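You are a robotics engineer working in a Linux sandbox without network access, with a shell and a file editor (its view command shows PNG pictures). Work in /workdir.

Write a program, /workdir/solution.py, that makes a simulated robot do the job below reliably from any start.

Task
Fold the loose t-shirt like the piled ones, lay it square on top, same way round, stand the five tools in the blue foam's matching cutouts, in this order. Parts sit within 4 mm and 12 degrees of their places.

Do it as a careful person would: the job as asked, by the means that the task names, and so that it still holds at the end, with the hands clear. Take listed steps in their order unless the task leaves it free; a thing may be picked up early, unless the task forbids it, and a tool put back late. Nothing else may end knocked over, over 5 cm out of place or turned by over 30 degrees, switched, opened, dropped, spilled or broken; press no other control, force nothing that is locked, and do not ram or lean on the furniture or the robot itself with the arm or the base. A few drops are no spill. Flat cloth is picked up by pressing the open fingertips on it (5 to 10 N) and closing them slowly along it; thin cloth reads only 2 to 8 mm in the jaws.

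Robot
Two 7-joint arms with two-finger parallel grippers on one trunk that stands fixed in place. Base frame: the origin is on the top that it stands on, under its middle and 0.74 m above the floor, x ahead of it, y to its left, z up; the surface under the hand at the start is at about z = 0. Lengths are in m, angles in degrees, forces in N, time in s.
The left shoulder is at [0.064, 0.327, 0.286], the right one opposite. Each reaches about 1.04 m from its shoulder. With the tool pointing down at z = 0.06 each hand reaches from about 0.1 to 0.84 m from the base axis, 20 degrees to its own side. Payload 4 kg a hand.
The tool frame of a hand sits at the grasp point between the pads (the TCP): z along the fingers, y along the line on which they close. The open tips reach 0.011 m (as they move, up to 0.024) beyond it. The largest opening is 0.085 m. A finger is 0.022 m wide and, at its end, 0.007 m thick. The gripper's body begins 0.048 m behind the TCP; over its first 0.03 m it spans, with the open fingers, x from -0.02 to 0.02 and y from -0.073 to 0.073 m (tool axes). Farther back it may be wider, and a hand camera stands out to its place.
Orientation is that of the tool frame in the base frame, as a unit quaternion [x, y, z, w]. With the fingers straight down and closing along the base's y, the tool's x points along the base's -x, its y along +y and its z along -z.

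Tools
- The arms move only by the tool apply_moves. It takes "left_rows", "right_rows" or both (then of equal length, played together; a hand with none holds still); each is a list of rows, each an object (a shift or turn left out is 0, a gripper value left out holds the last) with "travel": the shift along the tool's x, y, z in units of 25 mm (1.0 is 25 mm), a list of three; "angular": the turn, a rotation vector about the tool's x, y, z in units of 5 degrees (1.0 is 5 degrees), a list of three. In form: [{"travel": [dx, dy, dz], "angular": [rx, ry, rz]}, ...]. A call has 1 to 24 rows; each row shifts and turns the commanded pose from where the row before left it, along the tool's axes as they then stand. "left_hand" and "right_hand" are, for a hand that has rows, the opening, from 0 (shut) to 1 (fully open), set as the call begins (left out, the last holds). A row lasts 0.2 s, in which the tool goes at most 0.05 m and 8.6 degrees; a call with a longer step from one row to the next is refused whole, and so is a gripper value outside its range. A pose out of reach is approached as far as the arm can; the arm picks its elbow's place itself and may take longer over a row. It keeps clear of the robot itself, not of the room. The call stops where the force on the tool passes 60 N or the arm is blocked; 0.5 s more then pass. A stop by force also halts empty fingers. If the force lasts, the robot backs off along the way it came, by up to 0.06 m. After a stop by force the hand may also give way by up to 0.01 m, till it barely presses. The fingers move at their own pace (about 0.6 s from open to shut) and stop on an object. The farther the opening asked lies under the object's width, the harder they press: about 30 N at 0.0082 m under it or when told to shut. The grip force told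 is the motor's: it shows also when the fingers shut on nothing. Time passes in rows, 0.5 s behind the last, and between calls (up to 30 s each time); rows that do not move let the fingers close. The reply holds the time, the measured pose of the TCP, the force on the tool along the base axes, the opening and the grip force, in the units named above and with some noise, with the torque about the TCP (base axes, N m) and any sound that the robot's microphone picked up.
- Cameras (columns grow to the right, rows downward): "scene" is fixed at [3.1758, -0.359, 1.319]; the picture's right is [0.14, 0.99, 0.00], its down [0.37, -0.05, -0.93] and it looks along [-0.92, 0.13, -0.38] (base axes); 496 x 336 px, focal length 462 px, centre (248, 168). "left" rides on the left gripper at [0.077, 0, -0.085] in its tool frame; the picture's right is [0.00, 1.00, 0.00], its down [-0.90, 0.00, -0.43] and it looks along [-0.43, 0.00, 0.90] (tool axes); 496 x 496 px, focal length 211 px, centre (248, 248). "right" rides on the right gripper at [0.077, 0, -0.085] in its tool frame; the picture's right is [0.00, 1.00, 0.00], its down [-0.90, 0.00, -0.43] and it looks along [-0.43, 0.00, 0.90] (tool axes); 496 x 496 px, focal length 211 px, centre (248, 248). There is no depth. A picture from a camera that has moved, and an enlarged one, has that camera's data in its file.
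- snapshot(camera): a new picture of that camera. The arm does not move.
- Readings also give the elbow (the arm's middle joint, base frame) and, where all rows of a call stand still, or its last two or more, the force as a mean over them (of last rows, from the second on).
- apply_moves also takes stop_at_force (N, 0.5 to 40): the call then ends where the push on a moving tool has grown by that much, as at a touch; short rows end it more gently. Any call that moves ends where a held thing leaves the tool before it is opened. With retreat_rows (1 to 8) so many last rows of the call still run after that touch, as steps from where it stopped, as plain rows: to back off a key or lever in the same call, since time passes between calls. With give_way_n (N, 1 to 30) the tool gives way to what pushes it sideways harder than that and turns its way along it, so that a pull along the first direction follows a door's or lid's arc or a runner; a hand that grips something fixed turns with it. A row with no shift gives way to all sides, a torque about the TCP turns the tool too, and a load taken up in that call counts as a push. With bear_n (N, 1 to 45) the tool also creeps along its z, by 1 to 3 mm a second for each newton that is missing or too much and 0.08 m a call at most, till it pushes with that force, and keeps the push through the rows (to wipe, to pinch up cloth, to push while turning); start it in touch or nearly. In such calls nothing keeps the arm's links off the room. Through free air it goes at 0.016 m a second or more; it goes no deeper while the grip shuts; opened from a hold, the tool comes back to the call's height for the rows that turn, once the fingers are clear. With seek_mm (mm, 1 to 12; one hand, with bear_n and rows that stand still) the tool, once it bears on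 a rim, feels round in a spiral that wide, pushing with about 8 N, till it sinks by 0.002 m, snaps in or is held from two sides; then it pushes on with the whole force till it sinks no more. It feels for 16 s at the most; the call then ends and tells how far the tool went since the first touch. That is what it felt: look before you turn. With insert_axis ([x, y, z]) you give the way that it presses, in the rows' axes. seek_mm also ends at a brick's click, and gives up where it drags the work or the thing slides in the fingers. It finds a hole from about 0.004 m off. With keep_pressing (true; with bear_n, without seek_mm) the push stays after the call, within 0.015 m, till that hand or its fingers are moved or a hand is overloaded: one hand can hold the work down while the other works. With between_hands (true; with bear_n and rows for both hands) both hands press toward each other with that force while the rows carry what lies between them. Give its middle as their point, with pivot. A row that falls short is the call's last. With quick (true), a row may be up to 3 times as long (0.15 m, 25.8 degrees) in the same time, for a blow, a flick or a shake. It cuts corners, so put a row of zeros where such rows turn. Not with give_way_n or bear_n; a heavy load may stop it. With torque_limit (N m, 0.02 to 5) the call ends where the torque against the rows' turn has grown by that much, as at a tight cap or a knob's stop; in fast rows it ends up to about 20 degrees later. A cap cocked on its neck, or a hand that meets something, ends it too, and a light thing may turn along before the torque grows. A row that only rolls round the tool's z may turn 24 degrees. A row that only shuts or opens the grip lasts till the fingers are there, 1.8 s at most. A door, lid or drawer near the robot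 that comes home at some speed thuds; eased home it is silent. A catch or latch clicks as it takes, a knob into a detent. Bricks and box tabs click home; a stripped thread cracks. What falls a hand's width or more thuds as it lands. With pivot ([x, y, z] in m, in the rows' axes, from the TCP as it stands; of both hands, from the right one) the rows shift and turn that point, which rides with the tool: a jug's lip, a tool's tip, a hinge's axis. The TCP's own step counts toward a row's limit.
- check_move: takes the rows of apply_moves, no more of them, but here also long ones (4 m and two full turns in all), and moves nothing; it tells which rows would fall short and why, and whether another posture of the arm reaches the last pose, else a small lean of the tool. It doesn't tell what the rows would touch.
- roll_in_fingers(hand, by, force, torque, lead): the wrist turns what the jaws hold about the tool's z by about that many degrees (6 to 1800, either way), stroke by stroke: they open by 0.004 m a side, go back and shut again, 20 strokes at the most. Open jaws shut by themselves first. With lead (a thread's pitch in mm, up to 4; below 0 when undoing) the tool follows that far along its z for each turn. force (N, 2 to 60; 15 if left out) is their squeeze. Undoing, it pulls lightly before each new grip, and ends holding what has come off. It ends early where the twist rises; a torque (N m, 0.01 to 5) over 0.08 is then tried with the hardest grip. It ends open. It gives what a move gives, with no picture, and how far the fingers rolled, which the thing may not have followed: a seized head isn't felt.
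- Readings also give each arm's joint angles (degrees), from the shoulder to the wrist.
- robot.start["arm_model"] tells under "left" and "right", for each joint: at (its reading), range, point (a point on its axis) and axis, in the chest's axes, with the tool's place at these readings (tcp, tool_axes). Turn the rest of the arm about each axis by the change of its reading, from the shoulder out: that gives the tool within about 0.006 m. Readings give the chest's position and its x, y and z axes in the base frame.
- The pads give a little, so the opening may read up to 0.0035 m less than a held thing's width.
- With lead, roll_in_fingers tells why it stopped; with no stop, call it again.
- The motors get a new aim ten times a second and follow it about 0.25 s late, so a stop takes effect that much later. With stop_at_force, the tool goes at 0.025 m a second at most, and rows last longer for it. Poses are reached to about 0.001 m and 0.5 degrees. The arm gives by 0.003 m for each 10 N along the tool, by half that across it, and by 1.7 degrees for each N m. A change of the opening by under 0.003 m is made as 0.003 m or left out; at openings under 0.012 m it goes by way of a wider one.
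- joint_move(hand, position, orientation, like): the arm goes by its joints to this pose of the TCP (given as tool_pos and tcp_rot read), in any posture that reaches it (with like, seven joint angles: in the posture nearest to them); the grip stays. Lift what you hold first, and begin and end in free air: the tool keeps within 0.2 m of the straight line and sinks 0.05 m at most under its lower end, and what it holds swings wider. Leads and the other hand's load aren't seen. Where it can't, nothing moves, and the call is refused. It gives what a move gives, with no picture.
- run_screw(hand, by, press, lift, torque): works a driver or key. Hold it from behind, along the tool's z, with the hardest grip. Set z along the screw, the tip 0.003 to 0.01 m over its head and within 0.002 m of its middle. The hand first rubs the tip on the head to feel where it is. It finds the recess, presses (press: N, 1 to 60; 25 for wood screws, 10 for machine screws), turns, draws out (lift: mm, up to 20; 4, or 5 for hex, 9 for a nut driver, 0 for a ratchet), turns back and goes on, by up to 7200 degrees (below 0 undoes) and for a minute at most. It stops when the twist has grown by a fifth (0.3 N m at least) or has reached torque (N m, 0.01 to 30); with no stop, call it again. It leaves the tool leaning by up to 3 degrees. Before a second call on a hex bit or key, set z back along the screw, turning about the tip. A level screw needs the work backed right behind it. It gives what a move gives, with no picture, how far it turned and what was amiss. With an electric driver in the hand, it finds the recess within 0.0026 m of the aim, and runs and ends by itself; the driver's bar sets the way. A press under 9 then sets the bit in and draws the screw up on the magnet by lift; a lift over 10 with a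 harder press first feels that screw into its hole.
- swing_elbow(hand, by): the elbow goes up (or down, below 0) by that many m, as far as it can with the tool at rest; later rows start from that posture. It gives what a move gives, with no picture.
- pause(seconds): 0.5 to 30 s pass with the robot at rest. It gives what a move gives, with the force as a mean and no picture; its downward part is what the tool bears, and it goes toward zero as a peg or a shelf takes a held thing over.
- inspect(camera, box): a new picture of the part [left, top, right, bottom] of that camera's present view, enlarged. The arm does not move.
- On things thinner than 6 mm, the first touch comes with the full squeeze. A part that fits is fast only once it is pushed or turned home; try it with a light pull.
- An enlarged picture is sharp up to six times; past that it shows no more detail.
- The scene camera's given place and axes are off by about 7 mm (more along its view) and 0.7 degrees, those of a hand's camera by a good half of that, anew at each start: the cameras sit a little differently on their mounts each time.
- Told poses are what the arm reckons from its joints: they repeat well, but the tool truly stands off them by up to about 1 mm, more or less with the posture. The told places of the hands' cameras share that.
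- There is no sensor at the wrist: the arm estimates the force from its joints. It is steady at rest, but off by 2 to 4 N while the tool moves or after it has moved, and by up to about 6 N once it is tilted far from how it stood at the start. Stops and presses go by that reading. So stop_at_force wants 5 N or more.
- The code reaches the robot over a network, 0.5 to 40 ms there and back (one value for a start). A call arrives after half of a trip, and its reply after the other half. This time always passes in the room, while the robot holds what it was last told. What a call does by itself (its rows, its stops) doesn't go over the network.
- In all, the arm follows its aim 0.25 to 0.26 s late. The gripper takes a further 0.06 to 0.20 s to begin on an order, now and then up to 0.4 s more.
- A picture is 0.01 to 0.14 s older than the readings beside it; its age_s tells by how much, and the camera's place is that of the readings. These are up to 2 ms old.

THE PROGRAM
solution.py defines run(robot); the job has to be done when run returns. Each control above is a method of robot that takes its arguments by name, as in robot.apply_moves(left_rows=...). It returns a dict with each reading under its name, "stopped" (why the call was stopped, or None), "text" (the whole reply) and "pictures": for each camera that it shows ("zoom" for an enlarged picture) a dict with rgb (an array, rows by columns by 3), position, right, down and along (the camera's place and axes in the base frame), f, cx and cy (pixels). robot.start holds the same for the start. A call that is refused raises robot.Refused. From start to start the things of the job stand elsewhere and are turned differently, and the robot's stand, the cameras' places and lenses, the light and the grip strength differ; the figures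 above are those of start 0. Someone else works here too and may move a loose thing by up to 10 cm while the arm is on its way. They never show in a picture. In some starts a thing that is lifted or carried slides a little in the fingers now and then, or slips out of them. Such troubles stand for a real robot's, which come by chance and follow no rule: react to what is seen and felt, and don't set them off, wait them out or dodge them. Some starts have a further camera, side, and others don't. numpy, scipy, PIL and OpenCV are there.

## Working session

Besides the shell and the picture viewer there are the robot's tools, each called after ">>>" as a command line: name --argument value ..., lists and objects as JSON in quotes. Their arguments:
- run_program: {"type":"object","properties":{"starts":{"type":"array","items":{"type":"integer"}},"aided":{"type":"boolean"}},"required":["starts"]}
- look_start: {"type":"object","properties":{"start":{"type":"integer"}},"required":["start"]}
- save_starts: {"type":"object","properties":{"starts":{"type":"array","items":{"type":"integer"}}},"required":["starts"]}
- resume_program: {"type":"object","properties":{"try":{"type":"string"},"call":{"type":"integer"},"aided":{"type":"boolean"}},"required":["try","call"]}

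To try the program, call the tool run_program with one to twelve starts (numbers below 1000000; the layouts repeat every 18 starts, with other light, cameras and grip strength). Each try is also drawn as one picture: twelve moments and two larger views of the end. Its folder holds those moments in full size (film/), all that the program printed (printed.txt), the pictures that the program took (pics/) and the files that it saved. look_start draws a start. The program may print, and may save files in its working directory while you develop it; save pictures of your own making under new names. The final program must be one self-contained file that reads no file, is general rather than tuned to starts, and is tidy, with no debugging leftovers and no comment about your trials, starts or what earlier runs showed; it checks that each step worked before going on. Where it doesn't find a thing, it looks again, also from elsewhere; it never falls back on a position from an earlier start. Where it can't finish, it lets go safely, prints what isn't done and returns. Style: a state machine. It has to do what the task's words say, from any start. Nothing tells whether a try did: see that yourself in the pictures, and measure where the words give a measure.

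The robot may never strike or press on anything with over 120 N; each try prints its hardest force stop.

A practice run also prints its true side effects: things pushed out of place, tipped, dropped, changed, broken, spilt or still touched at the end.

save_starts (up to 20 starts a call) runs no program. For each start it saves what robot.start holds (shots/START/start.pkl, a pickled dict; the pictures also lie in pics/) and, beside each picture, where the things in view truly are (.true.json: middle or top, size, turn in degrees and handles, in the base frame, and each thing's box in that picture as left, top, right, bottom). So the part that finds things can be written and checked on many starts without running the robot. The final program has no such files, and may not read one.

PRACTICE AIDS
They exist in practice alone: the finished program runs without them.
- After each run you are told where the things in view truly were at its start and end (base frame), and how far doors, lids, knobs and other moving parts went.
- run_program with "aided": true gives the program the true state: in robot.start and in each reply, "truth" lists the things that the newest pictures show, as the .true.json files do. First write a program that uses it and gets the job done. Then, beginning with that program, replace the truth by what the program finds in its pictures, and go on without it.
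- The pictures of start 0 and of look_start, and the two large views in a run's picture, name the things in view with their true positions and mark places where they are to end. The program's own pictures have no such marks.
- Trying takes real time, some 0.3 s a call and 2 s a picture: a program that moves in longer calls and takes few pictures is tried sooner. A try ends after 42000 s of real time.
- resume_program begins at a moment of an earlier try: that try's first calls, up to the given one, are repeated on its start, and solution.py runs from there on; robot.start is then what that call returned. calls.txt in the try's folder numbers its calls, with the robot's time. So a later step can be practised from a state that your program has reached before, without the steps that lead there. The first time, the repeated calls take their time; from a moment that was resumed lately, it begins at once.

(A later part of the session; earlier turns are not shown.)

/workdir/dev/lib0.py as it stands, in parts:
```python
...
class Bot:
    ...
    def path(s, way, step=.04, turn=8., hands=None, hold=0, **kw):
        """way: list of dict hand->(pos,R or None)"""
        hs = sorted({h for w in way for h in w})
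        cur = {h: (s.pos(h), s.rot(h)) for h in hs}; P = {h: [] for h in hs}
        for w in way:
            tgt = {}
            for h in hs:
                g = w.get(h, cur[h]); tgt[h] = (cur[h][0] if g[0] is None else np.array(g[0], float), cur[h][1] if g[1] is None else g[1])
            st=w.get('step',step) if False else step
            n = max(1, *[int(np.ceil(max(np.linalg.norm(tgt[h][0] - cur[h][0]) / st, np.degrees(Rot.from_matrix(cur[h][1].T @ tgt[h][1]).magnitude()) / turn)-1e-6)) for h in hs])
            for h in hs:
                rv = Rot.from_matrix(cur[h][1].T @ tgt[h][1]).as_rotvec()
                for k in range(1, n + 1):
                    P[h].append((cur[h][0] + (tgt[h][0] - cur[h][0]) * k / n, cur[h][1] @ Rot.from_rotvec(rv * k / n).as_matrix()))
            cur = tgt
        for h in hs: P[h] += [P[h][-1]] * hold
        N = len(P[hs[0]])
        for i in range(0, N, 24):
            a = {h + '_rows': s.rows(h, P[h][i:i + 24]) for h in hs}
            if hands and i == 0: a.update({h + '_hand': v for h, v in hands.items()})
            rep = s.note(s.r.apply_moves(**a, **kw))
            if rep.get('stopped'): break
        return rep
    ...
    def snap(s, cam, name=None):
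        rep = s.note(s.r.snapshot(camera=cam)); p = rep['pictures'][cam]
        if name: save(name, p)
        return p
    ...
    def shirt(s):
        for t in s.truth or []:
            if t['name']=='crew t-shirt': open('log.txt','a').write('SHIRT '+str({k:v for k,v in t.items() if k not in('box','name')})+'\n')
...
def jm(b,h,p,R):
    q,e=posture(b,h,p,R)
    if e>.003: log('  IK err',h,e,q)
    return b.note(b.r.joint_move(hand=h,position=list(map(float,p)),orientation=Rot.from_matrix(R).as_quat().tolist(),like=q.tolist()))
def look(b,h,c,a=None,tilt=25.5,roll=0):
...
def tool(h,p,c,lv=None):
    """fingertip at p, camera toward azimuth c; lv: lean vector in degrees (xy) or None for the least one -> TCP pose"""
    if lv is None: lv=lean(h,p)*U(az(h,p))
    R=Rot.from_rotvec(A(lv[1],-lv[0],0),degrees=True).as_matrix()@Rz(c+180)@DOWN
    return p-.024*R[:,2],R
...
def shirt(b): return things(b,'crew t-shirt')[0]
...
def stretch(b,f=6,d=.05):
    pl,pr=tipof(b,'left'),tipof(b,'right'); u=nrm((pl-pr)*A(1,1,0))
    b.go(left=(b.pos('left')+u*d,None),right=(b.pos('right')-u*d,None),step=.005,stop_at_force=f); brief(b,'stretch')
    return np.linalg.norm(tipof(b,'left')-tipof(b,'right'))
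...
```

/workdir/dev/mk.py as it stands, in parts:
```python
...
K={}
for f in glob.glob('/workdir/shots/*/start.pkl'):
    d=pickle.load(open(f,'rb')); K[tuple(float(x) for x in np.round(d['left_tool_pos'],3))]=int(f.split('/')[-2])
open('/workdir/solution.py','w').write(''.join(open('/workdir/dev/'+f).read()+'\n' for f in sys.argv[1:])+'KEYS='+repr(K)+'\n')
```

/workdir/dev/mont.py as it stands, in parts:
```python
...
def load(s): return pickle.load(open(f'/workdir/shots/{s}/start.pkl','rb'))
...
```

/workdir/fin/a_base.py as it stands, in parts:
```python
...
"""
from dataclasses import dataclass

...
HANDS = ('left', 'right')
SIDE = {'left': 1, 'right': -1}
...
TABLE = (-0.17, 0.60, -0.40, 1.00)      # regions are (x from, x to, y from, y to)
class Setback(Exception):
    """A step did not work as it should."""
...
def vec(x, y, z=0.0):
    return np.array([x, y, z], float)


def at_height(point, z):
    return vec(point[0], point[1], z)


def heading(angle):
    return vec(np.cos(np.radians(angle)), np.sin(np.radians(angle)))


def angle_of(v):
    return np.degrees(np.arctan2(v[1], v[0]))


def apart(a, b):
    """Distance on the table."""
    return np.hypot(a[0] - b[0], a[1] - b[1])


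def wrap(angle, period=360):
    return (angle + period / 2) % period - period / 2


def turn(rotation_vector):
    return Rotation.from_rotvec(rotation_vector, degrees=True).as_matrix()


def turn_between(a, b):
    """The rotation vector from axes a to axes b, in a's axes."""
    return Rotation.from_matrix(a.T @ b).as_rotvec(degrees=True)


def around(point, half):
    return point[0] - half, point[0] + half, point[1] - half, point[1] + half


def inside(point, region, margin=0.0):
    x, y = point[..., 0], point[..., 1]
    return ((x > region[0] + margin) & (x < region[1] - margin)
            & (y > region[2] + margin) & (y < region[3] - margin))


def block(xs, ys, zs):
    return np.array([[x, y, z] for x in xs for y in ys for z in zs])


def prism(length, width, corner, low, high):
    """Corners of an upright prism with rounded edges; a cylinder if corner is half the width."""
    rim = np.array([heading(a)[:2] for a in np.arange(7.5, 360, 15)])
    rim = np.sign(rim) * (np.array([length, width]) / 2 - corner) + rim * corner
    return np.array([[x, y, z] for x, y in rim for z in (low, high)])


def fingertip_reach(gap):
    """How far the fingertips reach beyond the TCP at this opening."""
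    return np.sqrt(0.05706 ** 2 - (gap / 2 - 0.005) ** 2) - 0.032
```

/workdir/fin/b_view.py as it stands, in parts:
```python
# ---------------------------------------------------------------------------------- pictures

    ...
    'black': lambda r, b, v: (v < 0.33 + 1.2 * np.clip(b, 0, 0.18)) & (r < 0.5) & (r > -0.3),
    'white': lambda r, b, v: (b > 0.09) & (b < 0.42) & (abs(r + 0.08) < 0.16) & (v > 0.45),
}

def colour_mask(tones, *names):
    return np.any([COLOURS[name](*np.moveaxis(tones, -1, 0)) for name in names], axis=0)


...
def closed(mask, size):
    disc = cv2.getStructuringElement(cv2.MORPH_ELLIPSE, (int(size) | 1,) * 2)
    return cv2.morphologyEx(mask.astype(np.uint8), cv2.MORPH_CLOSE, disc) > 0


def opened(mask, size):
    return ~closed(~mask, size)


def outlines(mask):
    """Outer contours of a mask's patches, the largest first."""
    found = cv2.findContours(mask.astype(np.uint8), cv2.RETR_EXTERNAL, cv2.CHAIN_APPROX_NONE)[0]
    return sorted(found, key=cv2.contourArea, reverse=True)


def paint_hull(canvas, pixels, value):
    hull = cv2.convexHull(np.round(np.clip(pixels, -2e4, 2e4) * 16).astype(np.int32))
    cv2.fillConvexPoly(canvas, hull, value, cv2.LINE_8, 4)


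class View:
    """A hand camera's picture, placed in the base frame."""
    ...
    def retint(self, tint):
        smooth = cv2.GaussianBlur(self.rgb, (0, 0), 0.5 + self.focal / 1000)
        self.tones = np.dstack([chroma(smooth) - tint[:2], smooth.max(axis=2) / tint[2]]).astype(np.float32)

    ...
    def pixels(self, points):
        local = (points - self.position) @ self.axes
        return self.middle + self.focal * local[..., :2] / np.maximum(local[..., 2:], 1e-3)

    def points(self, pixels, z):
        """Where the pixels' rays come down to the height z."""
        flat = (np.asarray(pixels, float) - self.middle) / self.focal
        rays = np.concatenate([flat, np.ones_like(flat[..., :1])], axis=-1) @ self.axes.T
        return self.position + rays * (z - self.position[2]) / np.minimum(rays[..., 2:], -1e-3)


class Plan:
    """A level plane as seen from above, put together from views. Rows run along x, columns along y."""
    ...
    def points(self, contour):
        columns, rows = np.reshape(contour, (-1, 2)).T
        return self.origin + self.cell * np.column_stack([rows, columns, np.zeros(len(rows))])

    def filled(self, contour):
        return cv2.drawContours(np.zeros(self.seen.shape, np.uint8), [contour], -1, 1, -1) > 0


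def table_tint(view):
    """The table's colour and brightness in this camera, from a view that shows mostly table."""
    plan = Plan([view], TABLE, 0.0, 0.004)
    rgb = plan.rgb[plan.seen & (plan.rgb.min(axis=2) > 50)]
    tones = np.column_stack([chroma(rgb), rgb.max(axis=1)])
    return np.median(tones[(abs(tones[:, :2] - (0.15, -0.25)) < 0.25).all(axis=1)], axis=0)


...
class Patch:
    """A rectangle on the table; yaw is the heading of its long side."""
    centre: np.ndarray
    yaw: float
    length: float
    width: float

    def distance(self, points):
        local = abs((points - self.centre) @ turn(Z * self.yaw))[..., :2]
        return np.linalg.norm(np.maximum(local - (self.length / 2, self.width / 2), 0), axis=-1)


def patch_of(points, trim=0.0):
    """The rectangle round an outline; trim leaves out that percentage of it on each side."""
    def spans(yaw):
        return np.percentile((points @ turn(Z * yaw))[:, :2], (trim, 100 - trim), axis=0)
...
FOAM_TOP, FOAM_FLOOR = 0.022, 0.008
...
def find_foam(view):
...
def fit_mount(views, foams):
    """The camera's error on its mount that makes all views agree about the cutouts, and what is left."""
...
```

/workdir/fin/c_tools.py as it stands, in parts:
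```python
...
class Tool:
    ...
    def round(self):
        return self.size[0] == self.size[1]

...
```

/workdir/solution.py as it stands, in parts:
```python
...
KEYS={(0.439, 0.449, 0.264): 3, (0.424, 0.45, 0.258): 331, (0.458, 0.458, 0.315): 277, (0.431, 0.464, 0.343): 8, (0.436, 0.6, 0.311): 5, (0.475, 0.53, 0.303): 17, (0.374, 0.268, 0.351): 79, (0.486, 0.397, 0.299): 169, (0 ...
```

View /workdir/v/a.png

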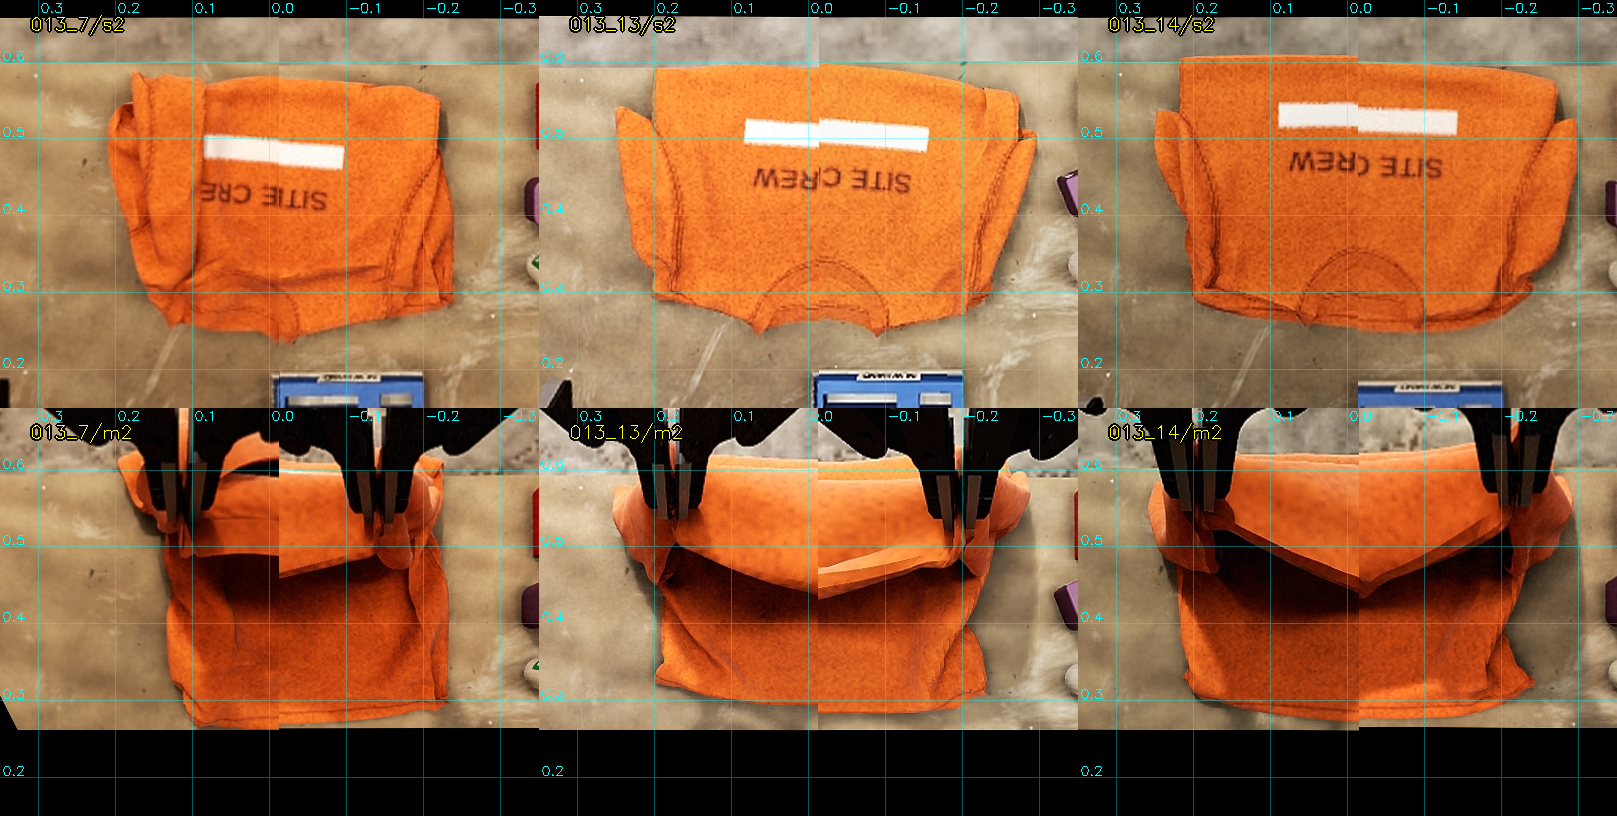

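```bash
cd /workdir; python3 - <<'E'
import json,glob,numpy as np
R={}
for n in range(18):
    T={}
    for f in glob.glob(f'shots/{n}/pics/*.true.json'):
        for t in json.load(open(f))['things']: T.setdefault(t['name'],t)
    print(n,*[f"{k.split()[-1][:4]} {np.round(T[k]['centre'][:2],2)}" if k in T else k[:5]+' -' for k in('pocket level','pocket tape','earplug jar','penlight','lockout padlock','folded crew t-shirt')],T.get('folded crew t-shirt',{}).get('yaw'),T.get('tool foam',{}).get('centre'),T.get('tool foam',{}).get('yaw'))
E
```

```text
0 leve [0.53 0.  ] tape [ 0.37 -0.28] jar [ 0.51 -0.21] penl [0.57 0.45] padl [0.52 0.57] folde - None [0.31, -0.105, 0.011] 90.0
1 leve [ 0.53 -0.13] tape [ 0.44 -0.17] jar [0.52 0.02] penl [0.45 0.56] padl [0.52 0.69] t-sh [0.18 0.75] 107.0 [0.31, -0.105, 0.011] 90.0
2 leve [ 0.53 -0.24] tape [ 0.5  -0.12] jar [0.43 0.04] penl [0.56 0.68] padl [0.53 0.74] folde - None [0.31, -0.105, 0.011] 90.0
3 leve [ 0.49 -0.25] tape [ 0.44 -0.14] jar [ 0.5 -0. ] penl [0.55 0.56] padl [0.53 0.75] t-sh [0.25 0.72] 97.0 [0.31, -0.105, 0.011] 90.0
4 leve [ 0.47 -0.1 ] tape [0.52 0.01] jar [ 0.51 -0.18] penl [0.52 0.76] padl [0.55 0.55] t-sh [0.25 0.74] 78.0 [0.31, -0.105, 0.011] 90.0
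5 leve [ 0.54 -0.14] tape [ 0.43 -0.1 ] jar [0.51 0.05] penl [0.48 0.74] padl [0.51 0.69] t-sh [0.19 0.74] 90.0 [0.31, -0.105, 0.011] 90.0
6 leve [ 0.51 -0.11] tape [ 0.47 -0.24] jar [0.5  0.01] penl [0.5  0.63] padl [0.53 0.77] t-sh [0.25 0.75] 85.0 [0.31, -0.105, 0.011] 90.0
7 leve [ 0.54 -0.21] tape [ 0.44 -0.21] jar [ 0.43 -0.12] penl [0.53 0.58] padl [0.49 0.65] folde - None [0.31, -0.105, 0.011] 90.0
8 leve [0.5  0.04] tape [ 0.49 -0.19] jar [ 0.5  -0.03] penl [0.54 0.64] padl [0.54 0.74] folde - None [0.31, -0.105, 0.011] 90.0
9 leve [ 0.56 -0.05] tape [0.44 0.02] jar [ 0.47 -0.14] penl [0.57 0.61] padl [0.44 0.49] folde - None [0.31, -0.105, 0.011] 90.0
10 leve [0.49 0.  ] tape [ 0.4  -0.27] jar [ 0.52 -0.09] penl [0.53 0.64] padl [0.52 0.57] t-sh [0.25 0.72] 94.0 [0.31, -0.105, 0.011] 90.0
11 leve [ 0.51 -0.14] tape [ 0.45 -0.26] jar [0.45 0.01] penl [0.55 0.78] padl [0.55 0.6 ] t-sh [0.3  0.76] 96.0 [0.31, -0.105, 0.011] 90.0
12 leve [ 0.52 -0.  ] tape [ 0.46 -0.26] jar [ 0.52 -0.1 ] penl [0.54 0.6 ] padl [0.54 0.78] t-sh [0.24 0.74] 95.0 [0.31, -0.105, 0.011] 90.0
13 leve [ 0.46 -0.02] tape [ 0.43 -0.14] jar [ 0.53 -0.02] penl [0.55 0.53] padl [0.48 0.5 ] folde - None [0.31, -0.105, 0.011] 90.0
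14 leve [ 0.33 -0.29] tape [ 0.51 -0.2 ] jar [ 0.44 -0.06] penl [0.57 0.64] padl [0.55 0.75] t-sh [0.28 0.76] 101.0 [0.31, -0.105, 0.011] 90.0
15 leve [ 0.51 -0.12] tape [ 0.43 -0.19] jar [0.48 0.04] penl [0.46 0.48] padl [0.56 0.81] folde - None [0.31, -0.105, 0.011] 90.0
16 leve [ 0.54 -0.12] tape [ 0.45 -0.22] jar [ 0.46 -0.07] penl [0.55 0.61] padl [0.53 0.73] t-sh [0.28 0.71] 90.0 [0.31, -0.105, 0.011] 90.0
17 leve [ 0.54 -0.15] tape [ 0.46 -0.16] jar [0.47 0.03] penl [0.55 0.59] padl [0.46 0.5 ] t-sh [0.24 0.73] 91.0 [0.31, -0.105, 0.011] 90.0
```

```bash
cd /workdir; python3 - <<'E'
s=open('fin/b_view.py').read()
s=s.replace('''    length: float
    width: float

    def distance(self, points):
        local = abs((points - self.centre) @ turn(Z * self.yaw))[..., :2]
        return np.linalg.norm(np.maximum(local - (self.length / 2, self.width / 2), 0), axis=-1)
''','''    length: float
    width: float
    corner: float = 0.0

    def local(self, points):
        return ((points - self.centre) @ turn(Z * self.yaw))[..., :2]

    def distance(self, points):
        beyond = abs(self.local(points)) - (self.length / 2, self.width / 2) + self.corner
        return np.maximum(np.linalg.norm(np.maximum(beyond, 0), axis=-1) - self.corner, 0)
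''')
s=s.replace('''    'white': lambda r, b, v: (b > 0.09) & (b < 0.42) & (abs(r + 0.08) < 0.16) & (v > 0.45),
''','''    'white': lambda r, b, v: (b > 0.09) & (b < 0.5) & (abs(r + 0.1) < 0.18) & (v > 0.45),
    'table': lambda r, b, v: (abs(r) < 0.1) & (abs(b) < 0.1) & (v > 0.4) & (v < 1.15),
''')
open('fin/b_view.py','w').write(s)
E
cat > fin/c_tools.py <<'E'
# ------------------------------------------------------------------------------------- tools

@dataclass
class Tool:
    name: str
    size: tuple         # length, width and height when it stands
    grip: float         # how far above its foot the fingertips take it
    parts: list         # (colour, corners over its foot) of convex parts, the most telling first
    marks: tuple = ()   # further colours that show on it

    @property
    def round(self):
        return self.size[0] == self.size[1]

    @property
    def rests(self):
        """The ways it can lie on a level top, standing first."""
        return [turn(r) for r in ([0 * Z, 90 * Y] if self.round else [0 * Z, 90 * Y, 90 * X, 180 * X])]


SHACKLE_LEG = prism(0.006, 0.006, 0.003, 0.044, 0.068)
TOOLS = [
    Tool('level', (0.09, 0.018, 0.034), 0.019,
         [('red', prism(0.09, 0.018, 0.002, 0, 0.032)), ('yellow', prism(0.03, 0.008, 0.001, 0.029, 0.034))]),
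    Tool('tape', (0.06, 0.05, 0.034), 0.016,
         [('purple', prism(0.06, 0.05, 0.016, 0, 0.033)), ('white', prism(0.026, 0.018, 0.001, 0.033, 0.034))]),
    Tool('jar', (0.044, 0.044, 0.057), 0.028,
         [('green', prism(0.044, 0.044, 0.022, 0.046, 0.057)), ('white', prism(0.042, 0.042, 0.021, 0, 0.046))]),
    Tool('penlight', (0.031, 0.031, 0.072), 0.039,
         [('black', prism(0.024, 0.024, 0.012, 0.016, 0.07)), ('black', prism(0.031, 0.031, 0.0155, 0, 0.016)),
          ('cloth', prism(0.014, 0.014, 0.007, 0.07, 0.072))], ('white',)),
    Tool('padlock', (0.038, 0.022, 0.076), 0.022,
         [('yellow', prism(0.038, 0.022, 0.002, 0, 0.044)), ('white', SHACKLE_LEG + 0.012 * X),
          ('white', SHACKLE_LEG - 0.012 * X), ('white', prism(0.024, 0.006, 0.003, 0.068, 0.076))], ('cloth',)),
]


@dataclass
class Sighting:
    tool: Tool
    centre: np.ndarray
    axes: np.ndarray
    quality: float = 0.0

    @property
    def stands(self):
        return self.axes[2, 2] > 0.9

    @property
    def height(self):
        return abs(self.axes[2]) @ self.tool.size

    @property
    def foot(self):
        return self.centre - Z * self.height / 2

    @property
    def footprint(self):
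        """Its place on the table. The fingers close across the width; a tool that lies points with its top."""
        across, along = sorted(np.argsort(abs(self.axes[2]))[:2])
        if along != 2 or self.tool.size[across] > 0.07:
            across, along = along, across
        width = self.tool.size[across]
        corner = width / 2 if self.tool.round and self.stands else 0.0
        return Patch(self.centre, angle_of(self.axes[:, along]), self.tool.size[along], width, corner)

    def parts(self):
        """The corners of its parts, as far as they rise out of a cutout that it may stand in."""
        lowest = (-np.inf, -np.inf, FOAM_TOP if np.isclose(self.foot[2], FOAM_FLOOR) else 0.0)
        return [np.maximum(self.centre + (corners - Z * self.tool.size[2] / 2) @ self.axes.T, lowest)
                for _, corners in self.tool.parts]


class Match:
    """Scores poses of a tool by how well its drawn parts cover their colours near a patch of the view."""

    def __init__(self, view, tool, patch):
        self.view, self.tool = view, tool
        reach = 0.075 * view.focal / view.position[2]
        middle = patch.reshape(-1, 2).mean(axis=0)
        self.corner = np.maximum(middle - reach, 0).astype(int)
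        window = np.s_[self.corner[1]:int(middle[1] + reach), self.corner[0]:int(middle[0] + reach)]
        tones, self.clear = view.tones[window], view.clear[window]
        colours = [colour for colour, _ in tool.parts]
        self.own = colour_mask(tones, colours[0]) & self.clear
        foreign = ~colour_mask(tones, *colours, *tool.marks)
        self.weights = np.array([0] + [1 if colour == colours[0] else 0.5 for colour in colours])
        self.merit = np.zeros((len(colours) + 1,) + foreign.shape, np.float32)
        for k, colour in enumerate(colours, 1):
            merit = self.own - 1.0 * foreign if colour == colours[0] else colour_mask(tones, colour) / 2 - self.own / 4
            self.merit[k] = cv2.GaussianBlur(merit * self.clear, (0, 0), reach / 100)
        self.patch = cv2.drawContours(np.zeros(foreign.shape, np.uint8), [patch - self.corner], -1, 1, -1) > 0
        self.middle = np.argwhere(self.patch).mean(axis=0)[::-1] + self.corner

    def draw(self, sighting):
        canvas = np.zeros(self.clear.shape, np.uint8)
        parts = sighting.parts()
        toward = (self.view.position - sighting.centre) @ sighting.axes[:, 2]
        for k in np.argsort([corners[:, 2].mean() * toward for _, corners in self.tool.parts]):
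            paint_hull(canvas, self.view.pixels(parts[k]) - self.corner, int(k) + 1)
        return canvas

    def score(self, sighting):
        canvas = self.draw(sighting)
        rows, columns = np.nonzero(canvas)
        return self.merit[canvas[rows, columns], rows, columns].sum()

    def fit(self, rest, floor):
        """The best pose for one way of resting on a top at the height floor."""
        def pose(x, y, yaw):
            return Sighting(self.tool, vec(x, y, floor + abs(rest[2]) @ self.tool.size / 2), turn(Z * yaw) @ rest)

        def on_patch(yaw):
            part = pose(0, 0, yaw).parts()[0].mean(axis=0)
            return np.append((self.view.points(self.middle, part[2]) - part)[:2], yaw)

        yaws = [0] if self.tool.round and rest[2, 2] > 0.9 else np.arange(0, 360, 15)
        best = max(map(on_patch, yaws), key=lambda p: self.score(pose(*p)))
        for step in (1, 0.25):
            simplex = best + np.vstack([np.zeros(3), np.diag([0.004, 0.004, 8]) * step])
            best = minimize(lambda p: -self.score(pose(*p)), best, method='Nelder-Mead',
                            options={'initial_simplex': simplex, 'maxfev': 60}).x
        found = pose(*best)
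        canvas = self.draw(found)
        possible = self.weights[canvas[self.clear]].sum() + (self.own & self.patch & (canvas == 0)).sum()
        found.quality = self.score(found) / (possible + 1)
        return found


def find_tool(view, tool, rests_at):
    """The best sighting of the tool, or None. rests_at(place) lists the (axes, floor) that it may have there."""
    per_metre = view.focal / view.position[2]
    cloth = opened(closed(colour_mask(view.tones, 'cloth'), 0.008 * per_metre), 0.03 * per_metre)
    mask = colour_mask(view.tones, tool.parts[0][0]) & view.clear & ~cloth
    found = []
    for patch in outlines(opened(closed(mask, 0.011 * per_metre), 0.005 * per_metre)):
        rim = view.points(patch.reshape(-1, 2), tool.size[2] / 2)
        rests = rests_at(rim.mean(axis=0))
        if rests and 0.0003 < cv2.contourArea(np.float32(rim[:, :2])) < 0.009:
            match = Match(view, tool, patch)
            found += [match.fit(rest, floor) for rest, floor in rests]
    return max((s for s in found if s.quality > 0.42), key=lambda s: s.quality + 0.05 * s.stands, default=None)


E
cat > fin/d_cloth.py <<'E'
# ------------------------------------------------------------------------------------- cloth

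# The top edge of a flat shirt: distance from its middle line, and from the collar's tips downward.
NECKLINE = np.array([[0, 0.016], [0.04, 0.012], [0.074, 0], [0.093, 0.017], [0.13, 0.027], [0.205, 0.055]])
FOLDED_LENGTH, FOLDED_WIDTH, PILE_TOP = 0.372, 0.286, 0.039
STRIPE_ON_PILE = 0.093      # from the pile's middle toward its folded end


def neckline(across):
    return np.interp(abs(across), *NECKLINE.T)


class Cloth:
    """The patch of cloth that lies nearest to a place, leaving out the rectangle besides."""

    def __init__(self, views, place, z, besides=None):
        self.plan = plan = Plan(views, around(place, 0.42), z)
        mask = plan.mask('cloth', 'red') & inside(plan.grid, TABLE, -0.06)
        if besides:
            mask &= besides.distance(plan.grid) > 0.02
        patches = [c for c in outlines(opened(closed(mask, 5), 3)) if cv2.contourArea(c) * plan.cell ** 2 > 0.02]
        if not patches:
            raise Setback('no shirt is in view')
        pixel = tuple((place - plan.origin)[1::-1] / plan.cell)
        contour = max(patches, key=lambda c: cv2.pointPolygonTest(c, pixel, True))
        self.mask = plan.filled(contour)
        self.outline = plan.points(contour) * (1, 1, 0)
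        self.depths = plan.cell * (distance_transform_edt(self.mask) - distance_transform_edt(~self.mask))

    def depth(self, points):
        """How far the points lie inside the outline; below 0 outside it."""
        cells = np.moveaxis(np.atleast_2d(points - self.plan.origin)[..., :2], -1, 0) / self.plan.cell
        return map_coordinates(self.depths, cells, order=1, mode='nearest')

    def distance(self, points):
        return np.maximum(-self.depth(points), 0)

    def span(self, point, direction):
        """From where to where the cloth reaches along a line through the point."""
        steps = np.arange(-0.5, 0.5, self.plan.cell)
        covered = steps[self.depth(point + np.outer(steps, direction)) > 0]
        if not len(covered):
            raise Setback('the shirt is not where it should be')
        return covered[0], covered[-1]

    def has_moved(self, view, place):
        """Whether a later view shows the edge near a place elsewhere."""
        plan = Plan([view], around(place, 0.09), self.plan.origin[2], 0.002)
        depth = self.depth(plan.grid)
        wrong = (plan.mask('cloth') & (depth < -0.012)) | (plan.mask('table') & (depth > 0.012))
        return opened(wrong, 5).sum() * plan.cell ** 2 > 0.0004

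    def roughness(self, point):
        """How much the shading varies near the point: folds show in it."""
        near = (self.depths > 0.002) & (np.linalg.norm((self.plan.grid - point)[..., :2], axis=2) < 0.04)
        light = self.plan.rgb[near][:, 1]
        return light.std() / light.mean()

    def hem_corners(self):
        """The two corners of the far edge, by the hand that takes them."""
        yaw = 0.0
        for _ in range(2):
            corners = {hand: self.outline[np.argmax(self.outline @ heading(yaw + 45 * SIDE[hand]))] for hand in HANDS}
            yaw = angle_of(corners['left'] - corners['right']) - 90
        return corners, yaw

    def collar(self):
        """The point between the collar's tips, at the near edge, and the heading from there down the shirt."""
        across = np.linspace(-0.16, 0.16, 81)
        template = np.column_stack([neckline(across), across, 0 * across])

        def misfit(pose):
            return self.depth(vec(*pose[:2]) + template @ turn(Z * pose[2]).T)

        middle = self.plan.grid[self.mask].mean(axis=0) * (1, 1, 0)
        near_edge = [middle + y * Y + self.span(middle + y * Y, X)[0] * X for y in np.arange(-0.08, 0.081, 0.01)]
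        guesses = [(x - neckline(0), y, yaw) for x, y, _ in near_edge for yaw in range(-20, 21, 4)]
        best = min(guesses, key=lambda pose: np.minimum(abs(misfit(pose)), 0.01).sum())
        pose = least_squares(misfit, best, x_scale=(0.01, 0.01, 3), loss='soft_l1', f_scale=0.003).x
        if abs(misfit(pose)).mean() > 0.0035:
            raise Setback('the collar does not lie flat')
        return vec(*pose[:2]), pose[2]

    def stripes(self):
        """The white chest stripes that lie flat."""
        white = self.mask & ~self.plan.mask('cloth', 'red') & (self.plan.tones[..., 1] > 0)
        stripes = [patch_of(self.plan.points(contour), 2) for contour in outlines(opened(white, 7))]
        return [stripe for stripe in stripes if 0.19 < stripe.length < 0.26 and 0.02 < stripe.width < 0.06]


def find_pile(view, place):
    """The bare pile, known by its stripe, with its yaw from collar to fold; or None."""
    cloth = Cloth([view], place, PILE_TOP)
    unit = block(np.linspace(-1, 1, 15), np.linspace(-1, 1, 15), (0,))
    half = vec(FOLDED_LENGTH, FOLDED_WIDTH) / 2
    core, border = unit * (half - vec(0.035, 0.025)), unit[abs(unit).max(axis=1) == 1] * (half + 0.04)

    def merit(pile):
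        covered = [np.mean(cloth.depth(pile.centre + points @ turn(Z * pile.yaw).T) > 0) for points in (core, border)]
        return covered[0] - covered[1] / 2

    piles = [Patch(stripe.centre - STRIPE_ON_PILE * heading(yaw), yaw, FOLDED_LENGTH, FOLDED_WIDTH)
             for stripe in cloth.stripes() for yaw in (stripe.yaw + 90, stripe.yaw - 90)]
    return max((pile for pile in piles if merit(pile) > 0.75), key=merit, default=None)


def find_stack(view, expected):
    """The pile with a further shirt on it, known by its outline; or None."""
    stack = patch_of(Cloth([view], expected.centre, PILE_TOP).outline, 1)
    stack.yaw = expected.yaw + wrap(stack.yaw - expected.yaw, 180)
    return stack if abs(stack.length - FOLDED_LENGTH) < 0.07 and abs(stack.width - FOLDED_WIDTH) < 0.07 else None


E
cat > fin/e_motion.py <<'E'
# ------------------------------------------------------------------------------------ motion

SHOULDER = {hand: vec(0.06, 0.33 * SIDE[hand], 0.286) for hand in HANDS}
MAST = vec(-0.03, 0)
UPPER_ARM, FOREARM, WRIST_TO_TIP, TCP_TO_TIP = 0.4208, 0.3143, 0.3335, 0.024
WIDE_OPEN, LONG_STEP, SAFE_HEIGHT = 0.085, 0.048, 0.15
OTHER = dict(zip(HANDS, reversed(HANDS)))


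@dataclass
class Pose:
    """Where a hand's shut fingertips are, which way its camera faces and where its fingers lean to.

    The lean is a level vector in degrees. Without a facing the hand keeps its own, and without
    a lean it leans no more than its reach calls for. step is the length of the rows that lead here.
    """
    tip: np.ndarray
    facing: float = None
    lean: np.ndarray = None
    step: float = LONG_STEP


ASIDE = {'left': Pose(vec(0.42, 0.56, 0.28), 20), 'right': Pose(vec(0.38, -0.42, 0.28), 0)}


def hand_axes(facing, lean):
    return turn(np.cross(lean, Z)) @ turn(Z * facing) @ np.diag([1, -1, -1])


def azimuth(hand, point):
    return angle_of(point - SHOULDER[hand])


def handy(hand, point, facing, period=180):
    """The facing, give or take whole periods, that is nearest to the arm's own heading."""
    return azimuth(hand, point) + wrap(facing - azimuth(hand, point), period)


def nearer_hand(point):
    return 'left' if point[1] > 0.15 else 'right'


def arm_angles(hand, tip, tilt):
    """Shoulder, elbow and wrist angle with the fingers tilted outward, and how far these overstep their range."""
    out = apart(tip, SHOULDER[hand]) - WRIST_TO_TIP * np.sin(np.radians(tilt))
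    up = tip[2] - SHOULDER[hand][2] + WRIST_TO_TIP * np.cos(np.radians(tilt))
    span = np.hypot(out, up)

    def corner(a, b, opposite):
        return np.degrees(np.arccos(np.clip((a * a + b * b - opposite * opposite) / (2 * a * b), -1, 1)))

    elbow = 180 - corner(UPPER_ARM, FOREARM, span)
    forearm = np.degrees(np.arctan2(out, up)) + corner(span, FOREARM, UPPER_ARM)
    wrist = 180 - tilt - forearm
    strain = sum(np.maximum(excess, 0) for excess in (500 * (span - 0.705), elbow - 138, abs(wrist) - 106, -100 * out))
    return forearm - elbow, elbow, wrist, strain


def least_tilt(hand, tip):
    tilts = np.arange(-40, 90.1, 0.25)
    return tilts[np.argmin(20 * arm_angles(hand, tip, tilts)[3] + abs(tilts))]


def least_lean(hand, tip):
    return least_tilt(hand, tip) * heading(azimuth(hand, tip))


def blend(hand, start, goal, share):
    """The pose that lies a share of the way from start to goal."""
    tip = start.tip + share * (goal.tip - start.tip)
    facing = start.facing if goal.facing is None else start.facing + share * (goal.facing - start.facing)
    if goal.lean is None:
        return Pose(tip, facing, least_lean(hand, tip) + (1 - share) * (start.lean - least_lean(hand, start.tip)))
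    return Pose(tip, facing, start.lean + share * (goal.lean - start.lean))


def frame(pose):
    """The TCP and the tool's axes for a pose."""
    axes = hand_axes(pose.facing, pose.lean)
    return pose.tip - TCP_TO_TIP * axes[:, 2], axes


def row_ends(hand_poses, leg):
    """The poses of the hands after each row of a leg, spaced by the rows' limits."""
    goals = {hand: leg.get(hand, pose) for hand, pose in hand_poses.items()}
    shares, effort = np.linspace(0, 1, 21), np.full(20, 1e-9)
    for hand, goal in goals.items():
        frames = [frame(blend(hand, hand_poses[hand], goal, share)) for share in shares]
        for k, (a, b) in enumerate(zip(frames, frames[1:])):
            shift, turned = np.linalg.norm(b[0] - a[0]), np.linalg.norm(turn_between(a[1], b[1]))
            effort[k] = max(effort[k], shift / goal.step, turned / 7.5)
    total = np.append(0, np.cumsum(effort))
    marks = np.linspace(0, total[-1], int(total[-1] * 0.999) + 2)[1:]
    return [{hand: blend(hand, hand_poses[hand], goal, share) for hand, goal in goals.items()}
            for share in np.interp(marks, total, shares)]


class Rig:
    """The robot's hands and their cameras."""

    def __init__(self, robot):
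        self.robot, self.now = robot, dict(robot.start)
        self.mount = {hand: np.zeros(6) for hand in HANDS}
        self.tint = {}

    def call(self, control, **arguments):
        try:
            reply = getattr(self.robot, control)(**arguments)
        except self.robot.Refused as refusal:
            raise Setback(f'{control} was refused: {refusal}') from refusal
        self.now.update(reply)
        return reply

    def frame(self, hand):
        return np.array(self.now[f'{hand}_tool_pos']), Rotation.from_quat(self.now[f'{hand}_tcp_rot']).as_matrix()

    def pose(self, hand):
        tcp, axes = self.frame(hand)
        fingers = axes[:, 2]
        lean = np.degrees(np.arccos(np.clip(-fingers[2], -1, 1))) * heading(angle_of(fingers))
        facing = angle_of(turn(np.cross(Z, lean)) @ axes[:, 0])
        tip = tcp + TCP_TO_TIP * fingers
        return Pose(tip, handy(hand, tip, facing, 360), lean)

    def tip(self, hand):
        return self.pose(hand).tip

    def gap(self, hand):
        return self.now[f'{hand}_finger_gap']

    def squeeze(self, hand):
        return self.now[f'{hand}_gripper_force']

    def rows(self, hand, poses):
        frames = [self.frame(hand)] + [frame(pose) for pose in poses]
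        return [{'travel': ((b[0] - a[0]) @ a[1] / 0.025).tolist(), 'angular': (turn_between(a[1], b[1]) / 5).tolist()}
                for a, b in zip(frames, frames[1:])]

    def move(self, *legs, fingers=None, settle=0, touch=None):
        """Goes along the legs, each a dict of poses by hand. With touch (N), tells whether one ended the move."""
        way = [{hand: self.pose(hand) for leg in legs for hand in leg}]
        for leg in legs:
            way += row_ends(way[-1], leg)
        way = way[1:] + way[-1:] * settle
        for first in range(0, len(way), 24):
            part = way[first:first + 24]
            arguments = {'stop_at_force': touch} if touch else {}
            for hand in part[0]:
                arguments[f'{hand}_rows'] = self.rows(hand, [poses[hand] for poses in part])
                if fingers is not None and not first:
                    arguments[f'{hand}_hand'] = min(1.0, fingers / WIDE_OPEN)
            stopped = self.call('apply_moves', **arguments)['stopped']
            if stopped and touch and 'as was asked' in stopped:
                return True
            if stopped or any(np.linalg.norm(self.tip(hand) - pose.tip) > 0.03 for hand, pose in part[-1].items()):
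                raise Setback(stopped or 'a hand fell short of its way')
        return False

    def stay(self, hands, fingers=None, rows=1, **options):
        """Rows that stand still, while the fingers work or the hands press."""
        for hand in hands:
            options[f'{hand}_rows'] = [{'travel': [0, 0, 0]}] * rows
            if fingers is not None:
                options[f'{hand}_hand'] = min(1.0, fingers / WIDE_OPEN)
        self.call('apply_moves', **options)

    def rise(self, hands, z=SAFE_HEIGHT):
        low = {hand: Pose(at_height(self.tip(hand), z)) for hand in hands if self.tip(hand)[2] < z - 0.015}
        if low:
            self.move(low)

    def travel(self, hand, goal):
        """Takes an empty hand to a pose in free air, and opens it; a long way goes by the joints."""
        if apart(self.tip(hand), goal.tip) > 0.03:
            self.rise([hand])
        start = self.pose(hand)
        goal = blend(hand, start, goal, 1.0)
        twisted = abs(self.now[f'{hand}_joint angles'][2]) > 30
        if twisted or apart(start.tip, goal.tip) > 0.45 or abs(goal.facing - start.facing) > 120:
            self.rise([hand])
            tcp, axes = frame(replace(goal, tip=at_height(goal.tip, max(goal.tip[2], SAFE_HEIGHT))))
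            bearing = azimuth(hand, goal.tip)
            shoulder, elbow, wrist, _ = arm_angles(hand, goal.tip, goal.lean @ heading(bearing))
            like = [-SIDE[hand] * bearing, shoulder, 0, elbow, 0, wrist, SIDE[hand] * wrap(bearing - goal.facing)]
            self.call('joint_move', hand=hand, position=tcp.tolist(), like=[float(angle) for angle in like],
                      orientation=Rotation.from_matrix(axes).as_quat().tolist())
        self.move({hand: goal}, fingers=WIDE_OPEN)

    def withdraw(self, hand):
        if np.linalg.norm(self.tip(hand) - ASIDE[hand].tip) > 0.03:
            self.travel(hand, ASIDE[hand])

    def view(self, hand, place=None, half=None):
        """A new view from the hand; with half, an enlarged one of that much round the place."""
        def placed(picture):
            return View(picture, *self.frame(hand), self.gap(hand), self.mount[hand], self.tint.get(hand, Z))

        view = placed(self.call('snapshot', camera=hand)['pictures'][hand])
        if hand not in self.tint:
            self.tint[hand] = table_tint(view)
            view.retint(self.tint[hand])
        if half is None:
            return view
        size = np.array(view.clear.shape[::-1])
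        reach = min(1.1 * half * view.focal / (view.position[2] - place[2]), size.min() / 2)
        middle = np.clip(view.pixels(place), reach, size - reach)
        box = [int(edge) for edge in (*(middle - reach), *(middle + reach))]
        return placed(self.call('inspect', camera=hand, box=box)['pictures']['zoom'])


E
sed -i 's/^from dataclasses import dataclass/from dataclasses import dataclass, replace/' fin/a_base.py
python3 - <<'E'
import pickle,numpy as np,json
for n in (0,1,2,5,43):
    d=pickle.load(open(f'/workdir/shots/{n}/start.pkl','rb')); print(n,d['left_tool_pos'],d['right_tool_pos'],d['left_joint angles'],d['right_joint angles'],d.get('chest position'))
print(list(d))
E
grep -h "STOPPED" runs/011_*/log.txt runs/01[23]_*/log.txt | cut -c1-150 | sed 's/[0-9]\+/N/g' | sort | uniq -c; grep -h -m2 "" runs/013_start13/calls.txt | cut -c1-300
```

```text
0 [0.3806, 0.257, 0.3529] [0.4499, -0.0955, 0.3171] [124.2, -32.8, 73.1, 97.1, 31.3, 93.0, 127.7] [14.8, 22.1, -24.3, 79.1, 9.0, 80.7, 141.0] [0.0, -0.0001, 0.2858]
1 [0.2085, 0.6476, 0.3272] [0.4591, -0.021, 0.2454] [-44.3, 5.6, 23.4, 97.2, -2.3, 77.6, -111.9] [31.5, 29.9, -10.0, 78.5, 5.2, 72.0, 138.2] [0.0002, 0.0, 0.2857]
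2 [0.407, 0.3609, 0.315] [0.3759, -0.0177, 0.2836] [115.0, -44.1, 71.5, 100.2, 41.6, 95.1, 134.5] [41.5, 19.9, -4.5, 86.6, 1.7, 73.5, 133.8] [-0.0001, -0.0, 0.2858]
5 [0.4356, 0.5998, 0.3107] [0.3758, 0.0018, 0.3165] [-16.3, 22.4, 29.7, 80.0, -11.0, 80.4, -134.1] [48.6, 20.5, 3.5, 79.3, -1.2, 80.1, 134.8] [0.0, 0.0002, 0.2857]
43 [0.4773, 0.4267, 0.2702] [0.459, -0.0254, 0.2499] [13.5, 20.2, 37.3, 92.3, -12.7, 71.8, -154.0] [32.8, 29.1, -7.1, 78.7, 3.6, 72.4, 139.9] [0.0001, 0.0002, 0.2858]
['stopped', 'text', 't', 'left_tool_pos', 'left_tcp_rot', 'left_contact_force', 'left_ft_torque', 'left_finger_gap', 'left_gripper_force', 'left_joint angles', 'left_elbow', 'right_tool_pos', 'right_tcp_rot', 'right_contact_force', 'right_ft_torque', 'right_finger_gap', 'right_gripper_force', 'right_joint angles', 'right_elbow', 'chest position', 'chest axes', 'pictures', 'arm_model']
      1   STOPPED  stopped in row N (right hand): the held thing left the tool; the commanded pose is now the measured one
1 8.6 s joint_move
2 16.4 s joint_move
```

```bash
cd /workdir; cat > fin/f_scene.py <<'E'
# ----------------------------------------------------------------------------------- looking

# Places from which the whole table can be searched, those where things mostly lie first.
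STATIONS = [vec(x, y) for x, y in ((0.45, -0.24), (0.45, 0.0), (0.46, 0.56), (0.46, 0.8),
                                   (0.45, 0.28), (0.2, 0.0), (0.16, 0.63), (0.16, 0.86))]
ROBOT_FEET = [MAST, *SHOULDER.values()]


class Scene:
    """What is known about the things on the table, and the ways of looking at them."""

    def __init__(self, rig):
        self.rig = rig
        self.foam = self.pile = self.shirt = None
        self.pile_top = PILE_TOP
        self.sightings = {}

    def obstacles(self, besides=None):
        """(shape, height) of everything known, besides one tool."""
        tools = [(s.footprint, s.foot[2] + s.height) for s in self.sightings.values() if s.tool is not besides]
        others = [(self.foam.outline, FOAM_TOP), (self.pile, self.pile_top), (self.shirt, 0.06)]
        return tools + [(shape, top) for shape, top in others if shape]

    def look(self, hand, place, z, facing=None, back=0.0, half=None):
        """A view with the fingertips at the height z, and by back short of the place."""
        bearing = azimuth(hand, place)
        facing = bearing if facing is None else handy(hand, place, facing, 360)
        tip = at_height(place - back * heading(facing), z)
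        tip += max(0.0, 0.24 - apart(tip, SHOULDER[hand])) * heading(bearing)
        self.rig.withdraw(OTHER[hand])
        self.rig.travel(hand, Pose(tip, facing))
        return self.rig.view(hand, place, half)

    def look_at_foam(self, hand):
        for place in ([self.foam.outline.centre] if self.foam else []) + STATIONS[1::-1] + STATIONS[2:]:
            rough = find_foam(self.look(hand, place, 0.2, back=0.05))
            if rough and apart(rough.outline.centre, place) > 0.04:
                self.look(hand, rough.outline.centre, 0.2, back=0.05)
            foam = rough and find_foam(self.rig.view(hand, rough.outline.centre, 0.13))
            if foam:
                self.foam = foam
                return foam
        raise Setback('the foam is not in view')

    def calibrate(self, hand):
        """Finds how the hand's camera sits on its mount, from views of the foam from all round."""
        place = self.look_at_foam(hand).outline.centre
        views = [self.look(hand, place, z, azimuth(hand, place) + side, back, 0.13)
                 for side, z, back in ((-90, 0.15, 0.05), (0, 0.22, 0.0), (90, 0.15, 0.05), (0, 0.13, 0.07))]
        foams = [find_foam(view) for view in views]
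        if not all(foams):
            raise Setback('the foam is not in view')
        mount, misfit = fit_mount(views, foams)
        if misfit > 0.0015:
            raise Setback('the views of the foam disagree')
        self.rig.mount[hand] = mount

    def look_at_pile(self):
        """Finds the pile anew: near where it is thought to be, or else anywhere on its side of the table."""
        for place in ([self.pile.centre] * 2 if self.pile else []) + [vec(0.25, 0.73), vec(0.42, 0.6), vec(0.42, 0.35)]:
            facing = 0 if apart(self.rig.tip('left'), place) > 0.03 or not self.pile else 60
            view = self.look('left', place, 0.34, facing)
            with suppress(Setback):
                pile = find_pile(view, place) if self.pile_top == PILE_TOP else find_stack(view, self.pile)
                if pile:
                    self.pile = pile
                    return pile
        raise Setback('the pile is not in view')

    def look_at_shirt(self, place):
        """Looks with both hands, from the two sides of the place."""
        goals = {hand: Pose(at_height(place + 0.17 * SIDE[hand] * Y, 0.3), 0) for hand in HANDS}
        for hand in sorted(HANDS, key=lambda h: -apart(goals[h].tip, self.rig.tip(OTHER[h]))):
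            self.rig.travel(hand, goals[hand])
        self.shirt = Cloth([self.rig.view(hand) for hand in HANDS], place, 0.005, self.pile)
        return self.shirt

    def spot(self, tool, view, place, radius):
        """The tool in this view, if it is within the radius of the place."""
        def rests_at(point):
            if apart(point, place) > radius or not inside(point, TABLE, -0.03):
                return []
            if min(apart(point, foot) for foot in ROBOT_FEET) < 0.12:
                return []
            under = [(self.foam.outline, FOAM_TOP), (self.pile, self.pile_top)]
            floor = max([top for shape, top in under if shape and shape.distance(point) == 0], default=0.0)
            sunk = [(np.eye(3), FOAM_FLOOR)] if floor == FOAM_TOP else []
            return sunk + [(rest, floor) for rest in tool.rests]

        return find_tool(view, tool, rests_at)

    def survey_tools(self):
        for place in STATIONS:
            missing = [tool for tool in TOOLS if tool.name not in self.sightings]
            if not missing:
                return
            view = self.look(nearer_hand(place), place, 0.25, 0, back=0.03, half=0.17)
            self.sightings.update({s.tool.name: s for s in (self.spot(t, view, place, 0.2) for t in missing) if s})

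    def look_closely(self, rough):
        hand, place = nearer_hand(rough.centre), rough.centre
        facing = None if rough.footprint.corner else handy(hand, place, rough.footprint.yaw)
        view = self.look(hand, place, max(0.14, rough.foot[2] + 0.11), facing, back=0.02, half=0.08)
        return self.spot(rough.tool, view, place, 0.035)

    def locate(self, tool):
        """A close sighting of the tool: where it was last, or else wherever a search finds it."""
        last = self.sightings.pop(tool.name, None)
        found = last and self.look_closely(last)
        places = sorted(STATIONS + [last.centre], key=lambda p: apart(p, last.centre)) if last else STATIONS
        for place in places:
            if found:
                break
            rough = self.spot(tool, self.look(nearer_hand(place), place, 0.25, back=0.03, half=0.19), place, 0.25)
            found = rough and self.look_closely(rough)
        if not found:
            raise Setback(f'the {tool.name} is not in view')
        self.sightings[tool.name] = found
        return found


E
cat > fin/g_push.py <<'E'
# ----------------------------------------------------------------------------------- pushing

@dataclass
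class Load:
    """Something flat that a hand slides over the table with its two open fingers."""
    hand: str
    heavy: float        # how far its weight lies ahead of its middle
    gyration: float     # the squared radius of gyration of that weight on the table


PILE, FOAM = Load('left', 0.02, 0.019), Load('right', 0.0, 0.007)


def flat(point):
    return point[0] + 1j * point[1]


def spatial(place, z=0.0):
    return vec(place.real, place.imag, z)


@dataclass
class Push:
    """An arc, or an array of arcs, for the middle of a load's weight. Places are complex, angles in radians."""
    place: complex
    yaw: float
    course: float       # in the load's own frame
    bend: float
    length: float

    def after(self, share):
        turned = self.bend * self.length * share
        chord = self.length * share * np.sinc(turned / (2 * np.pi))
        return self.place + chord * np.exp(1j * (self.yaw + self.course + turned / 2)), self.yaw + turned


class Pusher:
    """Plans and makes pushes that keep a load within a region and off the posts, given as (point, radius)."""

    def __init__(self, load, patch, region, posts):
        self.load, self.patch, self.region, self.posts = load, patch, region, posts
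        self.half = np.array([patch.length, patch.width]) / 2 - 0.004

    def contact(self, push):
        """Where and along which normal the fingers push, in the load's frame; and how far off the ideal that is."""
        edge = np.round(push.course / (np.pi / 2)).astype(int) % 4
        normal = edge * np.pi / 2
        slant = wrap(push.course - normal, 2 * np.pi)
        depth = self.half[edge % 2] + self.load.heavy * np.cos(normal)
        ideal = -(push.bend * self.load.gyration + depth * np.sin(slant)) / np.cos(slant)
        ideal -= self.load.heavy * np.sin(normal)
        room = self.half[1 - edge % 2] - 0.055
        along = np.clip(ideal, -room, room)
        point = np.exp(1j * normal) * (1j * along - self.half[edge % 2]) - self.load.heavy
        return point, normal, slant, abs(ideal - along)

    def cost(self, push):
        point, normal, slant, miss = self.contact(push)
        cost = 0.12 + push.length + 0.8 * slant ** 2 + 2 * miss + 0.004 * push.bend ** 2 * push.length
        excess = [miss - 0.022, abs(slant) / 4 - 0.06]
        for share in np.linspace(0, 1, 6):
            place, yaw = push.after(share)
            ahead = np.exp(1j * yaw)
            fingers = [place + ahead * (point + np.exp(1j * normal) * (side - 0.025)) for side in (0.05j, -0.05j)]
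            reach = abs(np.mean(fingers, axis=0) - flat(SHOULDER[self.load.hand]))
            excess += [0.2 - reach, reach - 0.7]
            middle = place - ahead * self.load.heavy
            corners = [middle + ahead * flat(self.half * (a, b)) for a in (1, -1) for b in (1, -1)]
            for spot in fingers + corners:
                excess += [self.region[0] - spot.real, spot.real - self.region[1],
                           self.region[2] - spot.imag, spot.imag - self.region[3]]
            for post, radius in self.posts:
                local = (flat(post) - middle) / ahead
                beyond = np.maximum(abs(np.array([local.real, local.imag])).T - self.half, 0)
                excess += [radius - np.hypot(*beyond.T), *(radius + 0.01 - abs(f - flat(post)) for f in fingers)]
        return cost + 20 * np.maximum(excess, 0).sum(axis=0)

    def first_push(self, goal, slack, samples=12000):
        """The first of the up to three pushes that bring the load most cheaply within slack of the goal."""
        random = np.random.default_rng(0).uniform
        start = flat(self.patch.centre + self.load.heavy * heading(self.patch.yaw)), np.radians(self.patch.yaw)
        plans = []
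        for detours in range(3):
            pushes, (place, yaw) = [], (np.full(samples, value) for value in start)
            for _ in range(detours):
                course = np.floor(random(0, 4, samples)) * np.pi / 2 + random(-0.24, 0.24, samples)
                pushes.append(Push(place, yaw, course, random(-6, 6, samples), random(0.02, 0.35, samples)))
                place, yaw = pushes[-1].after(1)
            off = random(-1, 1, (3, samples))
            end_yaw = np.radians(goal.yaw + off[2] * slack[2])
            shift = flat(goal.centre) + flat(off.T.dot(np.diag(slack)).T) + self.load.heavy * np.exp(1j * end_yaw) - place
            turned = wrap(end_yaw - yaw, 2 * np.pi)
            length = abs(shift) / np.sinc(turned / (2 * np.pi))
            pushes.append(Push(place, yaw, np.angle(shift) - yaw - turned / 2, turned / length, length))
            costs = sum(map(self.cost, pushes)) + 0.06 * (off ** 2).sum(axis=0)
            best = np.argmin(costs)
            plans.append((costs[best], Push(*(field[best] for field in vars(pushes[0]).values()))))
        cost, push = min(plans, key=lambda plan: plan[0])
        if cost > 4:
            raise Setback('there is no free way for a push')
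        return push

    def make(self, rig, push):
        """Makes the push, and moves the patch to where that should bring it."""
        hand, (point, normal, _, _) = self.load.hand, self.contact(push)

        def pose(share, back, z, step):
            place, yaw = push.after(share)
            tip = place + np.exp(1j * yaw) * (point - np.exp(1j * normal) * (back + 0.011))
            z += 0.003 + fingertip_reach(WIDE_OPEN) - TCP_TO_TIP
            return Pose(spatial(tip, z), np.degrees(yaw + normal), step=step)

        halfway = pose(0.5, 0, 0, 0)
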